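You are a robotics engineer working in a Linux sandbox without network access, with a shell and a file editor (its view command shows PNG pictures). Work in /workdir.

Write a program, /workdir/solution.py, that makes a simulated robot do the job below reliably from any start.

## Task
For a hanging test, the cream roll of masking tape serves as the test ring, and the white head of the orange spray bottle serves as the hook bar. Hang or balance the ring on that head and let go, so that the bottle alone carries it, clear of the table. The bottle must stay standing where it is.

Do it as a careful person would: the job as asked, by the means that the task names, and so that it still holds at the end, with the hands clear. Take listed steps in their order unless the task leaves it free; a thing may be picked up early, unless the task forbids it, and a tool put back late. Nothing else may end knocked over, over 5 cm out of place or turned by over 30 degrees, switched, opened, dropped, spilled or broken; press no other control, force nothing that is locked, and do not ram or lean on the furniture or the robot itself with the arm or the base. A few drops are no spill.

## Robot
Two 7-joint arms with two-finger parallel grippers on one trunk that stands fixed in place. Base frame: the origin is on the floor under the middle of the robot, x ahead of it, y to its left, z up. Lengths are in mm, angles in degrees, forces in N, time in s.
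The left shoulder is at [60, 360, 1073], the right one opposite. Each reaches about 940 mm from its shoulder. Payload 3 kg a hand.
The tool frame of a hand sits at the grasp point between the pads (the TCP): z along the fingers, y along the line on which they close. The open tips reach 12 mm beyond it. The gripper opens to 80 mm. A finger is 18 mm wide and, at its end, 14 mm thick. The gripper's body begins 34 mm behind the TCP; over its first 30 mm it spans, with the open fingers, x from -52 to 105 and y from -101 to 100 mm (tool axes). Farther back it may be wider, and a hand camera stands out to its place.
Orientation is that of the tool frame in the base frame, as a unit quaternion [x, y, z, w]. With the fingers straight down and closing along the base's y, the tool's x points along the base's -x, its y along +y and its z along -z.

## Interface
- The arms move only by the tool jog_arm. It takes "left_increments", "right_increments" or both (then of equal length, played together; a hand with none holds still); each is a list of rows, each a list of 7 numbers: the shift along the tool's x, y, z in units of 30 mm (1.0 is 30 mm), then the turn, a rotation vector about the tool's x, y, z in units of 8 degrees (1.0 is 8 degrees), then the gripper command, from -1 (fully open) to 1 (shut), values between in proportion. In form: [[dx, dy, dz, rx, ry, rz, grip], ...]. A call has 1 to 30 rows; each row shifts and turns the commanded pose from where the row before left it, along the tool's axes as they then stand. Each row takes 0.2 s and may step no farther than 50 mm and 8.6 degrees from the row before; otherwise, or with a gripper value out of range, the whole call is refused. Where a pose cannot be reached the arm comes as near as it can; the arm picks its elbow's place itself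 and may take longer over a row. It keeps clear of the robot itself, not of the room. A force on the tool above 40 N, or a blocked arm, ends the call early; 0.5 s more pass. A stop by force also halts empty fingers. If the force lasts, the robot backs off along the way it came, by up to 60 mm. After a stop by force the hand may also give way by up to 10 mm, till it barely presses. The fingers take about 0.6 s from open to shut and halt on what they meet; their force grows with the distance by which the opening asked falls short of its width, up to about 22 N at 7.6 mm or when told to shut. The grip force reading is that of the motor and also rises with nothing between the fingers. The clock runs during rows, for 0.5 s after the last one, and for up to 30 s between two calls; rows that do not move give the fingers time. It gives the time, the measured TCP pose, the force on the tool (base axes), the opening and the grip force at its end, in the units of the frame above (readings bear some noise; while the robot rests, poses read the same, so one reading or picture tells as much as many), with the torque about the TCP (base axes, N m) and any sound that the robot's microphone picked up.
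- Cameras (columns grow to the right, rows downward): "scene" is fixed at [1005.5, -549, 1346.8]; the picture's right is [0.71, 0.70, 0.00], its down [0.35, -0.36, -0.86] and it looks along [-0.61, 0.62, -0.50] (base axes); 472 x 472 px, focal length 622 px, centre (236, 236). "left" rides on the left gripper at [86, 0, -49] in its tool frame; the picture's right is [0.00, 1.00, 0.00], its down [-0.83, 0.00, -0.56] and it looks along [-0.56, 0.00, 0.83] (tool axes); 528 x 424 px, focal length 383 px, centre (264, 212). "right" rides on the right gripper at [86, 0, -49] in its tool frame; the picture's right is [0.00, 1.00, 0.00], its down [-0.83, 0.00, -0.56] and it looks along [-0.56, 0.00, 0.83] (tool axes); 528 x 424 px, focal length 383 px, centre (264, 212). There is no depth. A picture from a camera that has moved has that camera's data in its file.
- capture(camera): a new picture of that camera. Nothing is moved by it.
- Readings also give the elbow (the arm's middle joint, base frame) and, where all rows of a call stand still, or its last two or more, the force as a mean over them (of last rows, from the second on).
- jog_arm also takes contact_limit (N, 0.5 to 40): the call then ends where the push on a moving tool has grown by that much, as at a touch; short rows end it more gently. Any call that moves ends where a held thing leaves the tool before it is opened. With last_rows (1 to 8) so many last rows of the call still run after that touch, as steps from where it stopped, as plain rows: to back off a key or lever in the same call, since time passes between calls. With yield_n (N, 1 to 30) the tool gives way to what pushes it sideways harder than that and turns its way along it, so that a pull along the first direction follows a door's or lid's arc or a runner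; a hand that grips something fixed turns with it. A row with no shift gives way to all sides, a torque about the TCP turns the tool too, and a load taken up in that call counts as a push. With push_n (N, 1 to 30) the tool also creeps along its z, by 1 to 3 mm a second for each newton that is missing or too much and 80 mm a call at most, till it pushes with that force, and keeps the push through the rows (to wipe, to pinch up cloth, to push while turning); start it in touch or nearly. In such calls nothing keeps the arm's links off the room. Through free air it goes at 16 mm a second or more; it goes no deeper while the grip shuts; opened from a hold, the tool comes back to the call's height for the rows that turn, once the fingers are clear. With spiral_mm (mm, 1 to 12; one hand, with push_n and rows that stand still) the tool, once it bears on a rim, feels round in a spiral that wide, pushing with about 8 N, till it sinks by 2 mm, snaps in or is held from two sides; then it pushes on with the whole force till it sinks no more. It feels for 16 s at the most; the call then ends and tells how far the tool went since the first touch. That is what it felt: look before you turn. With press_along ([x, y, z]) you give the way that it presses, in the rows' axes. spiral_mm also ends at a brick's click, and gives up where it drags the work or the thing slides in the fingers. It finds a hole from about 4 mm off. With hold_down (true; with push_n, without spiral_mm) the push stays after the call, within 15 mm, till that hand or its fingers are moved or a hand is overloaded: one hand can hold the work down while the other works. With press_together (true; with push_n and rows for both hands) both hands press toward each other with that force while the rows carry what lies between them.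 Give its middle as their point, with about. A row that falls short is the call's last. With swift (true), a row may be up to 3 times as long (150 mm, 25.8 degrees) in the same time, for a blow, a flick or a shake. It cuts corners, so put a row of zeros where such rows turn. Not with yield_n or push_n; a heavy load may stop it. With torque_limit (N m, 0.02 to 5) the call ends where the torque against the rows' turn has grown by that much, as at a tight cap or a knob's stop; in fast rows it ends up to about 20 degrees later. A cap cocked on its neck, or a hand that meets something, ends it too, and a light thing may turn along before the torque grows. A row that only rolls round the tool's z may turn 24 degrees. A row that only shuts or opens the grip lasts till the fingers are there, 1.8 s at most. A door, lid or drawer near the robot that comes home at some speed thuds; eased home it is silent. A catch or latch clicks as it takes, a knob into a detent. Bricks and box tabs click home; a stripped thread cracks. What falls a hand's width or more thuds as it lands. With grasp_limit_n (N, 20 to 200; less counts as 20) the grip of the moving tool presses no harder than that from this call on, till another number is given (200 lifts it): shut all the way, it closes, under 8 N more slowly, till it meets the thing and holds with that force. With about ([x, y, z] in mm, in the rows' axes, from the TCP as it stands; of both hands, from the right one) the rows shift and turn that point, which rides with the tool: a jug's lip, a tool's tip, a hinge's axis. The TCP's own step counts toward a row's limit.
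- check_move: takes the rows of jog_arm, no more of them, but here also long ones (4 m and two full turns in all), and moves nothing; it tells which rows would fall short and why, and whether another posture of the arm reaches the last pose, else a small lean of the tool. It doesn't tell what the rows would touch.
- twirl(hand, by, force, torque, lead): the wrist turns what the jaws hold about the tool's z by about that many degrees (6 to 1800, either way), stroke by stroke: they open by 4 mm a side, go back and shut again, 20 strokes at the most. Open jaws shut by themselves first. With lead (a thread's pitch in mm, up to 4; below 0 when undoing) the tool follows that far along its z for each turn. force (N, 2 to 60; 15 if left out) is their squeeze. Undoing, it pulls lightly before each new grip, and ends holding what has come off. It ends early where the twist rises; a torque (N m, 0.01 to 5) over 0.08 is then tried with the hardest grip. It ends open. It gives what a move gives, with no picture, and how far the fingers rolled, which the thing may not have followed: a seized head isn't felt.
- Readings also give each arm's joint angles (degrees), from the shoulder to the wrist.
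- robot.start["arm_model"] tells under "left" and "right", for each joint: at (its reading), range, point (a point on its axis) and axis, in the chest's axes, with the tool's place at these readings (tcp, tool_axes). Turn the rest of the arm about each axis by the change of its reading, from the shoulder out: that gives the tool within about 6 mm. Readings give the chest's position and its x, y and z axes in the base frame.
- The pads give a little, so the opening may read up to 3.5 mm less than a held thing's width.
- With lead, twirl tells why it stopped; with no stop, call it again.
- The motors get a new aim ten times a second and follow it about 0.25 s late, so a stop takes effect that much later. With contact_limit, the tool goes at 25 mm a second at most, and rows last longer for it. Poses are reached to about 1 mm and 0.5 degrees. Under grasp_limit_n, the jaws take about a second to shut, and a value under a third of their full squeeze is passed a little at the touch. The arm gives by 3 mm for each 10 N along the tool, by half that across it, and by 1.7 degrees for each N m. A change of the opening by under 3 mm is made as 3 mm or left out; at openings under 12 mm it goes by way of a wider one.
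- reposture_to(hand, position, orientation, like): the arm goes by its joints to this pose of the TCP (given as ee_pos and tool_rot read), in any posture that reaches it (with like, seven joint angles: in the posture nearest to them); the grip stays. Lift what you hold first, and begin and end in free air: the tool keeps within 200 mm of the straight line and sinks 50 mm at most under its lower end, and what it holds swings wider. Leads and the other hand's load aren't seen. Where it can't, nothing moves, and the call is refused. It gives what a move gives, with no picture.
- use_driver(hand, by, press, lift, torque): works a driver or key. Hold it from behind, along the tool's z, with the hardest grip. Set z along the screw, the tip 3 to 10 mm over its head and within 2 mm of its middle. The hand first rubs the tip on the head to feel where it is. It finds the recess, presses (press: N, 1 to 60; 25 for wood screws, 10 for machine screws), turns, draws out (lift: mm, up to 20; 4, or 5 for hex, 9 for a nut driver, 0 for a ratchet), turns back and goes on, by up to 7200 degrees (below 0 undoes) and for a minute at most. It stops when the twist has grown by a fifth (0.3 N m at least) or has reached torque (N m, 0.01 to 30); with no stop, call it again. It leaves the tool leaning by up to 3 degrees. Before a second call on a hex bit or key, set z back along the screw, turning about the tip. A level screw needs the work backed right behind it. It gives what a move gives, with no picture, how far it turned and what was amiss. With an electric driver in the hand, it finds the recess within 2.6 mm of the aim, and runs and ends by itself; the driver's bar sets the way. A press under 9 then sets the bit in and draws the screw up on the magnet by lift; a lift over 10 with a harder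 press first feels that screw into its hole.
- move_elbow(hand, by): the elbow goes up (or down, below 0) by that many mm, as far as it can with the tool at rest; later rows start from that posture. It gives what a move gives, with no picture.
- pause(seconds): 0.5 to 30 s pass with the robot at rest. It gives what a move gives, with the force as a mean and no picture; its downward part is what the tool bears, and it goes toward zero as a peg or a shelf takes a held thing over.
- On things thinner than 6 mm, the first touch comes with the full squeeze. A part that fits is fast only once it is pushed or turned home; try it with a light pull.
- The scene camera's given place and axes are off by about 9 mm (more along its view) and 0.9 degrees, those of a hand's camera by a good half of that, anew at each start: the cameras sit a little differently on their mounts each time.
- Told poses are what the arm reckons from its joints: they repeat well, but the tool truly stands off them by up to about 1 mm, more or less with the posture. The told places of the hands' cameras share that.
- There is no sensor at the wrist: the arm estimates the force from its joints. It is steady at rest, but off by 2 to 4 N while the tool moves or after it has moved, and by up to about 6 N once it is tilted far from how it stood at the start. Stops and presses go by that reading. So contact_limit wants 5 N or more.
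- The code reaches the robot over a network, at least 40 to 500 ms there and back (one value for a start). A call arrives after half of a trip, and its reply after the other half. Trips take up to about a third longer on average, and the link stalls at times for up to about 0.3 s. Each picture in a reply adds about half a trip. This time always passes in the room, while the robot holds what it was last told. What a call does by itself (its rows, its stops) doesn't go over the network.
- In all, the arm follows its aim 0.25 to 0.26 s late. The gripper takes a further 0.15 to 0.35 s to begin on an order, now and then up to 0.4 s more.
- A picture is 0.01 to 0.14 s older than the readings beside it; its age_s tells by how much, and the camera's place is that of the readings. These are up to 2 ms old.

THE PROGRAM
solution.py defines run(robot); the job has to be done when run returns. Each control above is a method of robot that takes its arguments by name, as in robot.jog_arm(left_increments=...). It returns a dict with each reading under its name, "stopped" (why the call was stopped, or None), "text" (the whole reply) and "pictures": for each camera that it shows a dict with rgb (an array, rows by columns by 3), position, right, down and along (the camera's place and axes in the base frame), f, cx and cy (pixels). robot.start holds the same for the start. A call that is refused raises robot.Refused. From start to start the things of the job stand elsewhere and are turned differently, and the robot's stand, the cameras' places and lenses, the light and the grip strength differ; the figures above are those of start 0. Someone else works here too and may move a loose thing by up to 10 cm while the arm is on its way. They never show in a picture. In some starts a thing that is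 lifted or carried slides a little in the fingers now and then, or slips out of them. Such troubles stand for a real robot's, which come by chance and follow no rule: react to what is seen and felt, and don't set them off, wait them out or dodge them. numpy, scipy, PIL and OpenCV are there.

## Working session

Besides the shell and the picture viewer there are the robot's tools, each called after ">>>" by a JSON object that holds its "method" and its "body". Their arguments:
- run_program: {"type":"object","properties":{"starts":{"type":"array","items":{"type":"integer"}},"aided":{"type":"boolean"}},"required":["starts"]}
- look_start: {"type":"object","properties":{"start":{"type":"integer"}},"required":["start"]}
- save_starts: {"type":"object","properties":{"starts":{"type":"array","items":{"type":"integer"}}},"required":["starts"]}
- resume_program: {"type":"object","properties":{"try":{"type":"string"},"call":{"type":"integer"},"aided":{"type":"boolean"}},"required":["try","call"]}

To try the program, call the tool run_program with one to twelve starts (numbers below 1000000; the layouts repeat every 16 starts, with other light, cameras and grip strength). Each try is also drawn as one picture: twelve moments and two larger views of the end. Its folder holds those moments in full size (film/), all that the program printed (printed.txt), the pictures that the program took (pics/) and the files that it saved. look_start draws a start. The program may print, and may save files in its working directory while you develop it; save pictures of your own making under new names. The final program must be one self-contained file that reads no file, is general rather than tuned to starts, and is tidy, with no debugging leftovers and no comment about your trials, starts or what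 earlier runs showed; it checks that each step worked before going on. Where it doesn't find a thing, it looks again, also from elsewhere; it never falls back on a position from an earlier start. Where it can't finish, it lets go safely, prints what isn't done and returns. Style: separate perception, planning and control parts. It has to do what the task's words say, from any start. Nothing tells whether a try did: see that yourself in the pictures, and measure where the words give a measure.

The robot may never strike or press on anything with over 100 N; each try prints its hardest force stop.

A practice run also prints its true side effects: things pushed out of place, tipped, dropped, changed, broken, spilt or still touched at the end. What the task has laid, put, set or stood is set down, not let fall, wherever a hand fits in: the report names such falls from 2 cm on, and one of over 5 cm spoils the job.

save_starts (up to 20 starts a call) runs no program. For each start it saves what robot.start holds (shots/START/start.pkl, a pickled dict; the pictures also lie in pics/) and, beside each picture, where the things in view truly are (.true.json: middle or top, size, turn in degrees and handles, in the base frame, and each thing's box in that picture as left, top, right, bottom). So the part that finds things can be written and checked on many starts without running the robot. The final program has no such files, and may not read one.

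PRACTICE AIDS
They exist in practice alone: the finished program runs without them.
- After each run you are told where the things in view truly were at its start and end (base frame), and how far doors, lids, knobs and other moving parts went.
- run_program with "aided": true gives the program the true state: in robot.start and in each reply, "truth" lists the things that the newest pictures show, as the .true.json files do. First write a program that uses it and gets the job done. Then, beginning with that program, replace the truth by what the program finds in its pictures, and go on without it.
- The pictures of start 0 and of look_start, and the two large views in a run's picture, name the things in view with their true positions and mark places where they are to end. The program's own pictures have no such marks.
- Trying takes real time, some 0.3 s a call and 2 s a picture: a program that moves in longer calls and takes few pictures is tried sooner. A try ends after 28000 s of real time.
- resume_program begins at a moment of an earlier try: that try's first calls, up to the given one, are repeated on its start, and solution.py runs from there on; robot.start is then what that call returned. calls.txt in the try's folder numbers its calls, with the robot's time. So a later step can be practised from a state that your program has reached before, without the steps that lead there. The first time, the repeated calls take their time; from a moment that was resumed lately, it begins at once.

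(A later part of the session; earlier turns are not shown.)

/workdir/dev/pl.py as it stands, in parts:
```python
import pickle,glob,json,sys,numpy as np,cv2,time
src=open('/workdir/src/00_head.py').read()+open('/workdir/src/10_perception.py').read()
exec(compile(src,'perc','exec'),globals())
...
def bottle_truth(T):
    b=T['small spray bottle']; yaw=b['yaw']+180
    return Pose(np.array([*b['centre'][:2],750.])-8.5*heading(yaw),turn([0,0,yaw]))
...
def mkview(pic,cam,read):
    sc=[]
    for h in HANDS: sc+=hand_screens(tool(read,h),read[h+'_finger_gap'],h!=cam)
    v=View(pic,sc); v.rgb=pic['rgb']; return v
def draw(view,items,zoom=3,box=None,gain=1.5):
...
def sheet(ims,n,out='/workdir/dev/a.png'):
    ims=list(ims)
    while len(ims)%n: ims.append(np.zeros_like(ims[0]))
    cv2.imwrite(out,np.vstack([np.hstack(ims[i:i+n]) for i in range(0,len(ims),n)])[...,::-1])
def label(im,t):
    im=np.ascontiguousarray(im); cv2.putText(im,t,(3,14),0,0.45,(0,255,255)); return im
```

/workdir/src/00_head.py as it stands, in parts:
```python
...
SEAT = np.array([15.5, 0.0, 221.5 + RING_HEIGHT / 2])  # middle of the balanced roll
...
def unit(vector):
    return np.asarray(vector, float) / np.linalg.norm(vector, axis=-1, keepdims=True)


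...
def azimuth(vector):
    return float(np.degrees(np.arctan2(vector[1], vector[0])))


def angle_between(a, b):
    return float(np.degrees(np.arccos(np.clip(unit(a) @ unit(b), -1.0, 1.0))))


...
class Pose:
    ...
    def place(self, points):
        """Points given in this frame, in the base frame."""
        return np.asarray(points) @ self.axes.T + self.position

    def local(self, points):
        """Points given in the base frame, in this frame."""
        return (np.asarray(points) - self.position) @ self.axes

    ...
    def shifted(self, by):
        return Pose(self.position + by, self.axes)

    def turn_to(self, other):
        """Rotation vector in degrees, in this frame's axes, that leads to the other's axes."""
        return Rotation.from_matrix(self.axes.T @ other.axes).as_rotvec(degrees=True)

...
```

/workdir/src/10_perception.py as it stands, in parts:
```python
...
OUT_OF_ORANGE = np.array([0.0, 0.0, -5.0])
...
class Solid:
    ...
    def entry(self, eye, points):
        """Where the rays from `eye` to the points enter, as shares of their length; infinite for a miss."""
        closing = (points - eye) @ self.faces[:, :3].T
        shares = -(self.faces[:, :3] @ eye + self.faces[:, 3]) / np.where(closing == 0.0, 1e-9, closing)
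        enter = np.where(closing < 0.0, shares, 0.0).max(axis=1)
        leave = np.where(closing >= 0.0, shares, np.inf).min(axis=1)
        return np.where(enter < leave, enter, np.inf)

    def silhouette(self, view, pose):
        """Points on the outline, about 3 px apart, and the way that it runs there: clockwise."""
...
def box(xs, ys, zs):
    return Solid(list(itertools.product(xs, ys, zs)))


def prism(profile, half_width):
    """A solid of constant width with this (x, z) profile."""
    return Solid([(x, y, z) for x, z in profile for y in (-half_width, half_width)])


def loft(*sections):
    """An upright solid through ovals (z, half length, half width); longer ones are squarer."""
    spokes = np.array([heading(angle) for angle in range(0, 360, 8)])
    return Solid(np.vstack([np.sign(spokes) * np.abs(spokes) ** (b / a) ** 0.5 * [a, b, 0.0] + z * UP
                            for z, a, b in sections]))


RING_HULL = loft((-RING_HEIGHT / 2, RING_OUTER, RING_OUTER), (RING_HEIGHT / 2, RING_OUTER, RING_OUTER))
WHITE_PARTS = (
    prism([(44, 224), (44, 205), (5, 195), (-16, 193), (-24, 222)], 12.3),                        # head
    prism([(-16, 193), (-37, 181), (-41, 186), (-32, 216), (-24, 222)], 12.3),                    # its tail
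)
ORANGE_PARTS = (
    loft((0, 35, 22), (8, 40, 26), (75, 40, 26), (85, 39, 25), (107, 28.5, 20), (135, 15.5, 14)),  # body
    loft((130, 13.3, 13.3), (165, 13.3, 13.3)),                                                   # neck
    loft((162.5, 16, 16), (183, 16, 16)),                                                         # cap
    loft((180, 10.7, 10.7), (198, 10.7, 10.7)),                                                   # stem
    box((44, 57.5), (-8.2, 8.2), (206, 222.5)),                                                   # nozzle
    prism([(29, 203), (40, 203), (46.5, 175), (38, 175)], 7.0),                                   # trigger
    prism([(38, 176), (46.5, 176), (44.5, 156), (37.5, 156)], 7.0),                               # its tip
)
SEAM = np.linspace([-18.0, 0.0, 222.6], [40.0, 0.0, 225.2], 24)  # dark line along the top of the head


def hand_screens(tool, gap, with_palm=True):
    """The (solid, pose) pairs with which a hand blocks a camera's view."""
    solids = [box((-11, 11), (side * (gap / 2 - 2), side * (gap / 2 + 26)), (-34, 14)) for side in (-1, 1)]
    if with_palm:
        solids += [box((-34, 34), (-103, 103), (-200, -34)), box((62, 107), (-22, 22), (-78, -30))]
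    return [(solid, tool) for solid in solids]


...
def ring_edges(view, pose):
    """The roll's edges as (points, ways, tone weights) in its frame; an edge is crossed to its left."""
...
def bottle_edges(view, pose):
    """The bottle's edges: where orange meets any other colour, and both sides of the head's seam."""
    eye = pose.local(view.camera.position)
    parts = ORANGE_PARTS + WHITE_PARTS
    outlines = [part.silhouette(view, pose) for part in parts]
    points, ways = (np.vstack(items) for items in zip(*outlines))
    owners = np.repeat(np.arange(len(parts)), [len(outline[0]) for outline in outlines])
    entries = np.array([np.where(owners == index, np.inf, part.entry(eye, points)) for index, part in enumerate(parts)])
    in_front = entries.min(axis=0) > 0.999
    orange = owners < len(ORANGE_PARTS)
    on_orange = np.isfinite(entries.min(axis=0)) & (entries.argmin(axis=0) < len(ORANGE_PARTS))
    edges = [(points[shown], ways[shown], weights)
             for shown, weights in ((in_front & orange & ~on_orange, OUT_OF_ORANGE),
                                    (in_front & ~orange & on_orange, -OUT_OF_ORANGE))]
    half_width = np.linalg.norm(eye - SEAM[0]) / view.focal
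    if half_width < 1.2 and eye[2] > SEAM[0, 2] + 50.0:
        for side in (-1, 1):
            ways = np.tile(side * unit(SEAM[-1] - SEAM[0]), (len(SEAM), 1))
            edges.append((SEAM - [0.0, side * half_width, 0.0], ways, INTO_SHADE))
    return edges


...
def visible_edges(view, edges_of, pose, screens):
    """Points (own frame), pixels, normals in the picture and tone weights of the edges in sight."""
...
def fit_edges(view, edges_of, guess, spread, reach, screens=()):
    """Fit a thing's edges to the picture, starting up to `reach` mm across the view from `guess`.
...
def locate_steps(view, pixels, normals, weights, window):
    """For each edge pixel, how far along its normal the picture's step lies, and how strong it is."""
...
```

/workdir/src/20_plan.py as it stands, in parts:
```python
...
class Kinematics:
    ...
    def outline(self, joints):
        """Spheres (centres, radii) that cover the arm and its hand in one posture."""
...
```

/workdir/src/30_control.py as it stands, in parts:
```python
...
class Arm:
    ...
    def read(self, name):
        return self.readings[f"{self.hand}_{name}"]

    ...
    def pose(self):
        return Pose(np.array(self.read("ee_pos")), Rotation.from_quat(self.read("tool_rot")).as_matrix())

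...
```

```bash
cd /workdir && python3 - <<'EOF'
s=open('src/10_perception.py').read()
a=s.index('WHITE_PARTS = ('); b=s.index('def hand_screens')
s=s[:a]+'''WHITE_PARTS = (
    prism([(43, 225), (43, 204), (5, 194.7), (-16, 192.5), (-24, 222)], 12.0),   # head
    prism([(-16, 192.5), (-36, 181), (-40, 186), (-32, 216), (-24, 222)], 12.0),  # its tail
)
ORANGE_PARTS = (
    loft((0, 35, 20.5), (8, 40.4, 25.5), (75, 40.4, 25.5), (88, 38.2, 24), (107, 28.5, 20), (135, 15, 14.7)),
    loft((130, 13, 13), (166, 13, 13)),                                # neck
    loft((164.5, 16, 16), (182, 16, 16)),                              # cap
    loft((180, 10.6, 10.6), (198, 10.6, 10.6)),                        # stem
    box((42, 57), (-7.6, 7.6), (208, 222.8)),                          # nozzle
    prism([(30.6, 204), (39.3, 204), (46.2, 175), (39.4, 175)], 6.0),  # trigger
    prism([(39.4, 176), (46.2, 176), (43, 157.7), (38.7, 157.7)], 6.0),
)
SEAM = np.linspace([-18.0, 0.0, 223.7], [40.0, 0.0, 226.9], 24)  # dark line along the top of the head


'''+s[b:]
open('src/10_perception.py','w').write(s)
EOF
cat > dev/t2.py <<'EOF'
exec(open('/workdir/dev/pl.py').read())
rng=np.random.default_rng(0); ims=[]
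RS=loft((-16,60,60),(16,60,60))
for r in sorted(glob.glob('runs/00[89]_*/log.pkl')):
    L=[e for e in pickle.load(open(r,'rb')) if e['cam']!='scene' and e['tag'] in('hover','near','touch','loose','end')][-5:]
    if len(L)<5 or L[-1]['tag']!='end': continue
    out=r[5:-8].ljust(12)
    for e in L:
        v=mkview(e['pic'],e['cam'],e['read']); B=bottle_truth(e['truth']); R=Pose(np.array(e['truth']['masking tape']['centre']))
        fr=fit_edges(v,ring_edges,R.shifted(rng.normal(0,4,3)),[12,12,12,3,3,1],22)
        if e['tag']=='hover':
            fb=fit_edges(v,bottle_edges,B.shifted(rng.normal(0,4,3)),[8,8,5,.6,.6,3],25,[(RS,fr.pose)])
            rel=B.local(v.camera.position); out+=f" az{azimuth(rel-SEAT):5.0f} d{np.linalg.norm(rel-SEAT):4.0f} b{fb.support:.2f}"
        err=fb.pose.local(fr.pose.position)-B.local(R.position)
        ray=unit(fb.pose.local(fr.pose.position)-fb.pose.local(v.camera.position)); e2=err-ray*err[2]/ray[2]
        out+=f" |{e2[0]:5.1f}{e2[1]:5.1f} z{err[2]:5.1f} t{angle_between(fr.pose.axes[:,2],fb.pose.axes[:,2]):3.1f}/{e['truth']['masking tape']['tilt']} {fr.support:.2f}"
        if e['tag']=='hover': ims.append(label(draw(v,[(bottle_edges,fb.pose,[(RS,fr.pose)]),(ring_edges,fr.pose,())],3,500)[::-1,::-1],r[5:-8]))
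    print(out)
sheet(ims,4)
EOF
python3 dev/t2.py
```

```text
008_start1   az   -0 d 240 b0.83 |  5.4  2.1 z  0.3 t0.5/0 0.40 | -7.5 -0.1 z  1.3 t0.5/0 0.39 | -3.8  0.1 z  0.5 t0.4/0 0.39 | -5.5 -0.1 z  0.9 t0.3/1 0.39 | -6.0 -0.0 z  1.0 t0.4/1 0.34
008_start2   az  180 d 251 b0.84 |  2.7  0.6 z  1.4 t0.4/1 0.37 |  6.9  0.5 z  1.2 t1.6/1 0.47 |  4.5  0.3 z  1.0 t1.7/1 0.56 |  4.6  0.4 z  0.9 t1.9/1 0.55 | -2.6 -1.0 z -1.0 t0.3/1 0.46
008_start3   az    0 d 240 b0.83 |  2.1  0.0 z -0.4 t0.5/0 0.37 | -2.6  0.6 z  0.7 t0.7/0 0.30 | -1.7  2.1 z  3.0 t0.5/0 0.31 | -3.2  0.9 z  1.0 t0.3/1 0.29 | -2.8  0.6 z  0.9 t0.2/1 0.34
008_start5   az  -10 d 241 b0.81 | -8.4  2.0 z  2.0 t0.7/0 0.47 | -3.5  1.9 z  1.6 t0.9/0 0.36 | -5.8  1.7 z  2.2 t0.5/0 0.38 |  4.6  3.1 z  4.8 t1.5/1 0.28 | -3.5  0.4 z  0.8 t0.5/1 0.45
009_start10  az -170 d 300 b0.85 | -1.4 -0.9 z -2.5 t1.7/1 0.74 | -0.2 -0.5 z -1.7 t1.7/1 0.71 |  0.9 -0.1 z -1.1 t2.0/1 0.75 | -0.0 -0.4 z -1.6 t2.0/1 0.75 | -0.1 -0.4 z -1.8 t1.6/1 0.89
009_start12  az   -0 d 355 b0.79 | -4.5 -1.2 z  0.3 t1.9/1 0.68 | -4.4 -1.0 z  0.3 t2.7/1 0.71 | -3.9 -1.0 z -0.1 t2.1/0 0.72 | -3.7 -0.9 z  0.1 t1.3/1 0.72 | -2.9 -0.8 z -0.8 t0.3/1 0.91
009_start13  az   10 d 248 b0.89 | -0.1 -0.2 z -2.8 t1.0/1 0.67 | -0.8  0.4 z -2.6 t1.2/1 0.66 | -0.3 -0.3 z -2.7 t0.8/1 0.69 |  0.3  0.2 z -2.6 t0.9/1 0.72 |  0.3  0.4 z -2.4 t0.8/1 0.70
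009_start14  az   -0 d 299 b0.81 | -2.4  0.8 z  1.9 t1.6/0 0.69 | -0.7  0.3 z  1.1 t2.2/0 0.74 | -2.3 -0.2 z  2.1 t1.7/1 0.75 | -3.0 -0.1 z  2.5 t2.0/1 0.72 | -2.4  0.8 z  0.7 t0.5/1 0.67
009_start15  az   10 d 299 b0.83 | -2.7  0.0 z  0.8 t1.1/0 0.63 | -3.1  0.3 z  1.3 t1.7/0 0.65 | -1.7 -0.1 z  0.9 t1.3/1 0.67 | -2.2  0.1 z  0.5 t0.9/1 0.67 | -1.9  0.2 z  0.2 t0.6/1 0.73
009_start17  az    0 d 297 b0.76 | -2.6  1.7 z  3.5 t1.8/0 0.75 | -2.3  1.4 z  3.6 t1.8/0 0.77 | -2.1  1.2 z  3.5 t1.6/0 0.79 | -1.7  1.2 z  2.8 t1.4/1 0.80 | -1.8  1.6 z  3.1 t1.0/1 0.81
009_start4   az -180 d 300 b0.81 | -0.3  0.3 z -1.9 t1.4/2 0.91 |  0.1  0.8 z -2.1 t1.2/2 0.88 | -0.6  0.8 z -2.9 t1.5/1 0.83 | -0.6  0.5 z -2.4 t1.1/1 0.90 | -0.3  0.6 z -2.1 t1.2/1 0.93
009_start6   az -170 d 300 b0.81 | -1.4 -0.9 z -4.2 t1.6/1 0.70 |  0.0 -0.9 z -2.7 t1.6/1 0.69 |  0.2 -0.8 z -2.5 t1.9/1 0.66 | -0.1 -0.8 z -2.9 t1.9/1 0.68 | -0.5 -0.9 z -3.4 t1.3/1 0.87
009_start7   az  180 d 357 b0.78 |  2.8 -0.6 z  3.1 t1.0/1 0.81 |  1.4 -0.4 z  2.6 t1.2/1 0.76 |  2.9 -0.5 z  3.4 t1.8/1 0.74 |  3.5 -0.2 z  3.7 t2.8/2 0.80 |  2.8 -0.0 z  2.5 t2.1/2 0.93
009_start8   az -170 d 300 b0.86 |  0.5 -1.1 z -1.9 t1.8/1 0.72 |  0.8 -0.5 z -0.8 t1.9/1 0.73 |  1.5 -0.3 z -0.9 t2.3/1 0.72 |  1.0 -0.8 z -1.2 t2.0/1 0.74 |  0.6 -0.8 z -1.5 t1.3/1 0.88
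009_start9   az  170 d 250 b0.93 | -1.4 -0.2 z -1.8 t1.0/0 0.91 | -1.7  0.3 z -2.4 t1.2/0 0.81 |  0.4 -0.3 z -1.5 t1.6/1 0.80 |  0.1 -0.5 z -1.7 t1.5/1 0.84 | -0.7 -0.4 z -2.2 t1.0/1 0.92
```

View /workdir/dev/a.png

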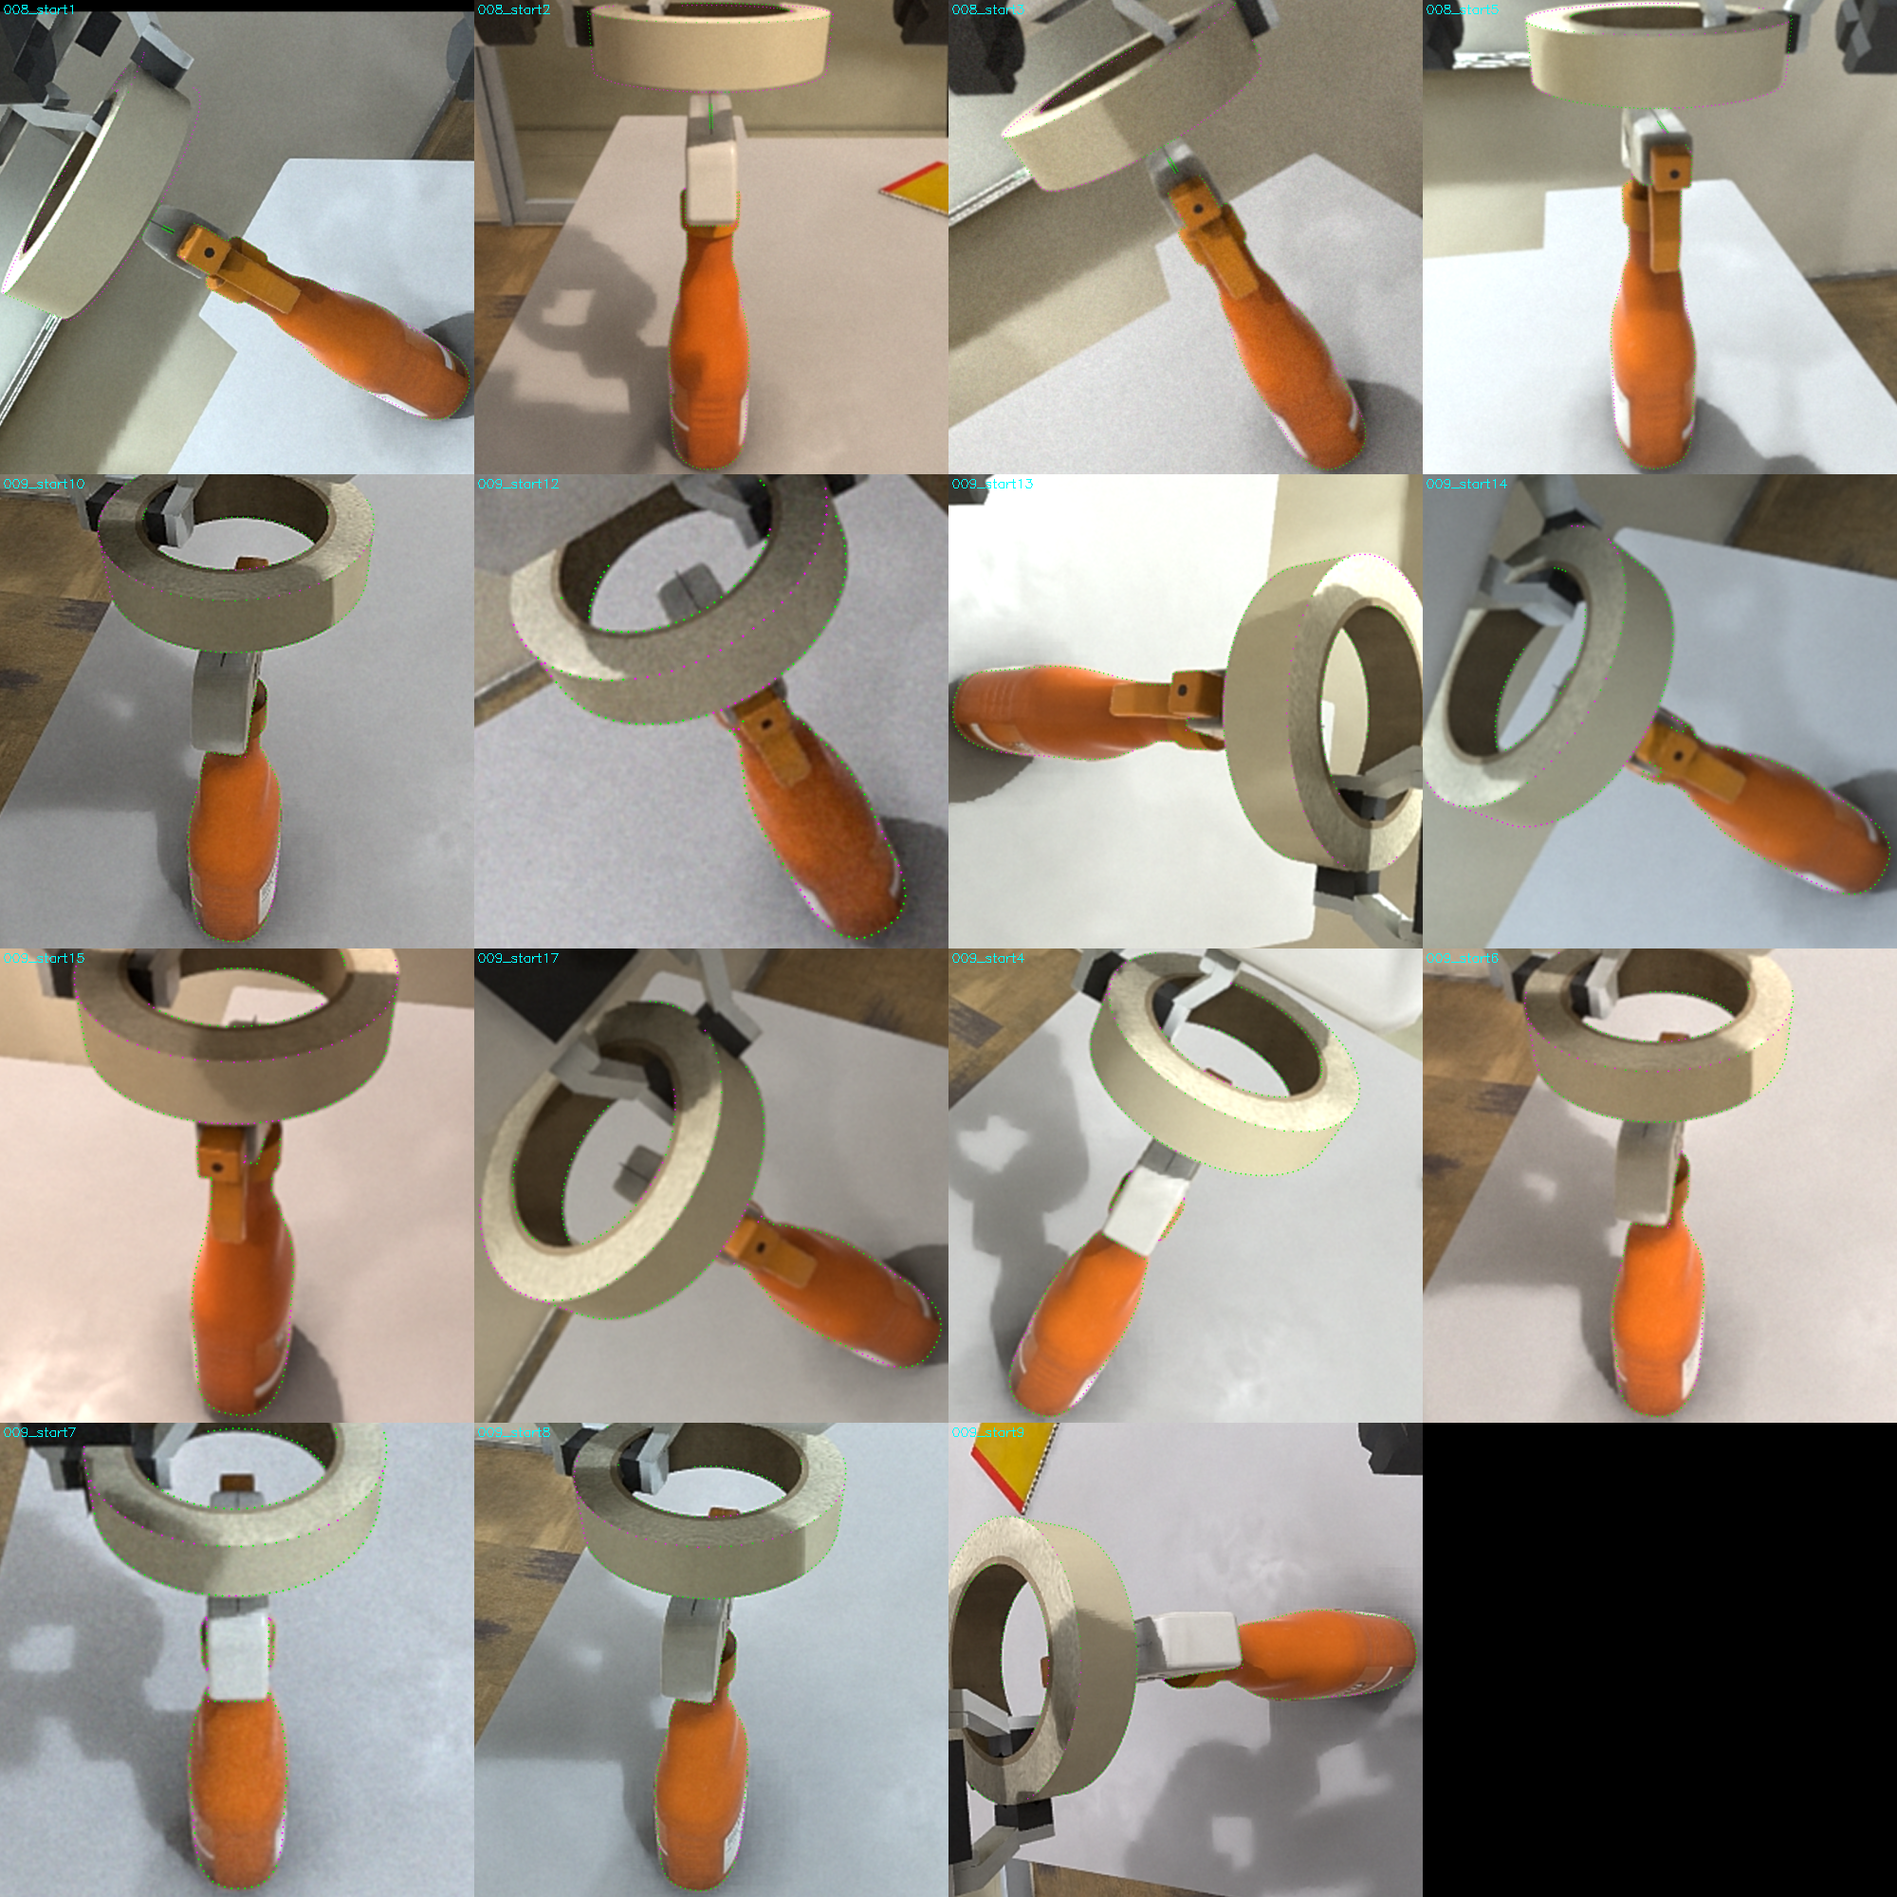

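```bash
cd /workdir && python3 - <<'EOF'
s=open('src/10_perception.py').read()
a=s.index('WHITE_PARTS = ('); b=s.index('SEAM = ')
s=s[:a]+'''PALE, AMBER, ORANGE = range(3)  # in the order of their redness
BOTTLE_PARTS = (
    (ORANGE, loft((0, 35, 20.5), (8, 40.4, 25.5), (75, 40.4, 25.5),
                  (88, 38.2, 24), (107, 28.5, 20), (135, 15, 14.7))),                      # body
    (ORANGE, loft((130, 13, 13), (166, 13, 13))),                                         # neck
    (AMBER, loft((164.5, 16, 16), (182, 16, 16))),                                        # cap
    (AMBER, loft((180, 10.6, 10.6), (198, 10.6, 10.6))),                                  # stem
    (AMBER, box((42, 57), (-7.6, 7.6), (208, 222.8))),                                    # nozzle
    (AMBER, prism([(30.6, 204), (39.3, 204), (46.2, 175), (39.4, 175)], 6.0)),            # trigger
    (AMBER, prism([(39.4, 176), (46.2, 176), (43, 157.7), (38.7, 157.7)], 6.0)),          # its tip
    (PALE, prism([(43, 225), (43, 204), (5, 194.7), (-16, 192.5), (-24, 222)], 12.0)),    # head
    (PALE, prism([(-16, 192.5), (-36, 181), (-40, 186), (-32, 216), (-24, 222)], 12.0)),  # its tail
)
'''+s[b:]
a=s.index('    parts = ORANGE_PARTS + WHITE'); b=s.index('    half_width = np.linalg')
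s=s[:a]+'''    colours = np.array([colour for colour, _ in BOTTLE_PARTS])
    outlines = [part.silhouette(view, pose) for _, part in BOTTLE_PARTS]
    points, ways = (np.vstack(items) for items in zip(*outlines))
    owners = np.repeat(np.arange(len(outlines)), [len(outline[0]) for outline in outlines])
    entries = np.array([part.entry(eye, points) for _, part in BOTTLE_PARTS])
    entries[owners, np.arange(len(owners))] = np.inf
    behind = np.where(np.isfinite(entries.min(axis=0)), colours[entries.argmin(axis=0)], PALE)
    contrast = np.sign(colours[owners] - behind) * (entries.min(axis=0) > 0.999)
    edges = [(points[contrast == sign], ways[contrast == sign], sign * OUT_OF_ORANGE) for sign in (-1, 1)]
'''+s[b:]
s=s.replace("where orange meets any other colour, and","where its colours meet each other or the room, and")
open('src/10_perception.py','w').write(s)
EOF
python3 dev/t2.py | grep 009
cat > dev/t3.py <<'EOF'
exec(open('/workdir/dev/pl.py').read())
rng=np.random.default_rng(0); ims=[]; acc={}
for r in sorted(glob.glob('runs/00[89]_*/log.pkl')):
    for e in pickle.load(open(r,'rb')):
        if e['cam']=='scene' or e['tag'] not in('over','end','pulled') or (e['tag']=='end' and '008' in r): continue
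        v=mkview(e['pic'],e['cam'],e['read']); R=Pose(np.array(e['truth']['masking tape']['centre']))
        f=fit_edges(v,ring_edges,R,[12,12,12,1,1,1],22)
        if f.support<.5: print('bad',r,e['tag'],f.support); ims.append(draw(v,[(ring_edges,f.pose,())],2,400)); continue
        row=[]
        for k,ed in enumerate(ring_edges(v,f.pose)):
            subs=[ed] if k else [(ed[0][m],ed[1][m],ed[2]) for m in (ed[0][:,2]>12,ed[0][:,2]<-12)]
            for sub in subs:
                try:
                    pts,px,n,w=visible_edges(v,lambda *_:[sub],f.pose,()); o,s=locate_steps(v,px,n,w,3); row.append(np.median(o[s>.5]) if (s>.5).sum()>5 else np.nan)
                except Exception: row.append(np.nan)
        d=f.pose.position-R.position; ray=unit(R.position-v.camera.position)
        acc.setdefault(e['tag'],[]).append(row+[d@ray,np.linalg.norm(d-ray*(d@ray)),f.support,np.linalg.norm(R.position-v.camera.position),f.pose.tilt])
np.set_printoptions(precision=2)
print('top,bottom,crease,farinner,holeupper,holelower,range,across,support,dist,tilt')
for k,a in acc.items(): print(k,len(a),np.nanmean(a,0),np.nanstd(a,0))
if ims: sheet(ims,4)
EOF
python3 dev/t3.py
```

```text
009_start10  az -170 d 300 b0.86 | -1.2 -0.8 z -2.4 t1.7/1 0.74 | -0.1 -0.5 z -1.5 t1.7/1 0.71 |  1.0 -0.1 z -1.0 t2.0/1 0.75 |  0.1 -0.4 z -1.4 t2.0/1 0.75 | -0.0 -0.3 z -1.7 t1.6/1 0.89
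009_start12  az   -0 d 355 b0.71 | -4.4 -1.3 z  0.1 t1.9/1 0.68 | -4.4 -1.1 z  0.1 t2.7/1 0.71 | -3.9 -1.1 z -0.3 t2.1/0 0.72 | -3.7 -1.0 z -0.1 t1.3/1 0.72 | -2.9 -0.9 z -1.0 t0.3/1 0.91
009_start13  az   10 d 248 b0.80 | -1.3 -0.3 z -3.2 t0.6/1 0.67 | -2.0  0.3 z -3.0 t0.8/1 0.66 | -1.5 -0.4 z -3.1 t0.7/1 0.69 | -0.9  0.1 z -3.0 t0.9/1 0.72 | -0.9  0.3 z -2.9 t1.0/1 0.70
009_start14  az   -0 d 299 b0.63 | -4.9  0.7 z  2.4 t1.2/0 0.69 | -2.9  0.3 z  1.6 t1.8/0 0.74 | -4.4 -0.3 z  2.6 t1.3/1 0.75 | -5.1 -0.2 z  3.0 t1.5/1 0.72 | -4.5  0.8 z  1.2 t0.2/1 0.67
009_start15  az   10 d 299 b0.76 | -3.1 -0.0 z  0.9 t1.1/0 0.63 | -3.5  0.2 z  1.4 t1.7/0 0.65 | -2.0 -0.2 z  0.9 t1.2/1 0.67 | -2.5  0.1 z  0.6 t0.8/1 0.67 | -2.2  0.1 z  0.3 t0.6/1 0.73
009_start17  az    0 d 297 b0.65 | -5.5  2.1 z  4.6 t1.4/0 0.75 | -4.9  1.7 z  4.7 t1.4/0 0.77 | -4.6  1.5 z  4.6 t1.3/0 0.79 | -4.2  1.5 z  3.9 t1.1/1 0.80 | -4.3  2.0 z  4.2 t0.6/1 0.81
009_start4   az -180 d 300 b0.81 | -0.3  0.3 z -1.9 t1.4/2 0.91 |  0.1  0.8 z -2.1 t1.2/2 0.88 | -0.6  0.8 z -2.9 t1.5/1 0.83 | -0.6  0.5 z -2.4 t1.1/1 0.90 | -0.3  0.6 z -2.1 t1.2/1 0.93
009_start6   az -170 d 300 b0.79 | -1.7 -0.9 z -4.5 t1.6/1 0.70 | -0.2 -0.8 z -3.0 t1.6/1 0.69 | -0.1 -0.7 z -2.8 t1.8/1 0.66 | -0.4 -0.8 z -3.3 t1.9/1 0.68 | -0.7 -0.9 z -3.8 t1.2/1 0.87
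009_start7   az  180 d 357 b0.78 |  2.8 -0.6 z  3.1 t1.0/1 0.81 |  1.4 -0.4 z  2.6 t1.2/1 0.76 |  2.9 -0.5 z  3.4 t1.8/1 0.74 |  3.5 -0.2 z  3.7 t2.8/2 0.80 |  2.8 -0.0 z  2.5 t2.1/2 0.93
009_start8   az -170 d 300 b0.86 |  0.3 -1.1 z -2.2 t1.8/1 0.72 |  0.6 -0.6 z -1.1 t1.9/1 0.73 |  1.3 -0.3 z -1.1 t2.3/1 0.72 |  0.8 -0.8 z -1.5 t2.0/1 0.74 |  0.4 -0.8 z -1.7 t1.3/1 0.88
009_start9   az  170 d 250 b0.91 | -1.2 -0.2 z -1.6 t1.0/0 0.91 | -1.6  0.3 z -2.3 t1.2/0 0.81 |  0.5 -0.3 z -1.3 t1.6/1 0.80 |  0.2 -0.6 z -1.6 t1.5/1 0.84 | -0.6 -0.4 z -2.1 t1.0/1 0.92
top,bottom,crease,farinner,holeupper,holelower,range,across,support,dist,tilt
over 37 [  0.07   0.12   0.06   0.7    0.36  -0.2    0.89   5.1    0.95 195.86   0.47] [0.11 0.37 0.1  0.22 0.21 0.13 5.22 2.35 0.03 9.45 0.35]
pulled 7 [  0.07   0.16   0.     0.82   0.69  -0.21  -2.59   3.87   0.94 208.76   0.75] [ 0.11  0.37  0.    0.32  0.62  0.25  5.51  1.9   0.05 17.34  0.46]
end 11 [  0.33   0.     0.11   0.27   0.02  -0.64  -0.32   3.34   0.84 300.02   1.03] [ 0.54  0.    0.12  0.13  0.22  0.27  4.45  1.77  0.1  32.16  0.46]
```

```bash
cd /workdir && cat > dev/t4.py <<'EOF'
exec(open('/workdir/dev/pl.py').read())
ims=[]
RS=loft((-16,60,60),(16,60,60))
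for r in ['009_start17','009_start14','009_start12']:
    e=[e for e in pickle.load(open(f'runs/{r}/log.pkl','rb')) if e['cam']!='scene' and e['tag']=='hover'][-1]
    v=mkview(e['pic'],e['cam'],e['read']); B=bottle_truth(e['truth']); R=Pose(np.array(e['truth']['masking tape']['centre']))
    fr=fit_edges(v,ring_edges,R,[12,12,12,3,3,1],22)
    fb=fit_edges(v,bottle_edges,B,[8,8,5,.6,.6,3],25,[(RS,fr.pose)])
    print(r,'bottle top',B.local(fb.pose.place(SEAT))-SEAT,'foot',B.local(fb.pose.position),B.turn_to(fb.pose),'ring',B.local(fr.pose.position)-B.local(R.position))
    ims.append(draw(v,[(bottle_edges,fb.pose,[(RS,fr.pose)])],6,660)[::-1,::-1])
    t=v.tones[...,2]; v.rgb=np.dstack([np.clip(t*170,0,255)]*3)
    ims.append(draw(v,[(bottle_edges,fb.pose,[(RS,fr.pose)])],6,660)[::-1,::-1])
sheet(ims[::2]+ims[1::2],3)
EOF
python3 dev/t4.py
```

```text
009_start17 bottle top [-2.5 -6.7  2.8] foot [-4.1 -8.   2.9] [-0.4  0.4 -0.7] ring [-3.4 -4.3  5.3]
009_start14 bottle top [ 3.6 -1.7  2.4] foot [ 4.5 -1.1  2.4] [ 0.2 -0.2  1.3] ring [ 2.5 -1.1  4.9]
009_start12 bottle top [-0.2  6.5 -3.1] foot [-0.1  6.6 -3.1] [ 0.1 -0.   1.3] ring [-2.9  5.1 -0.9]
```

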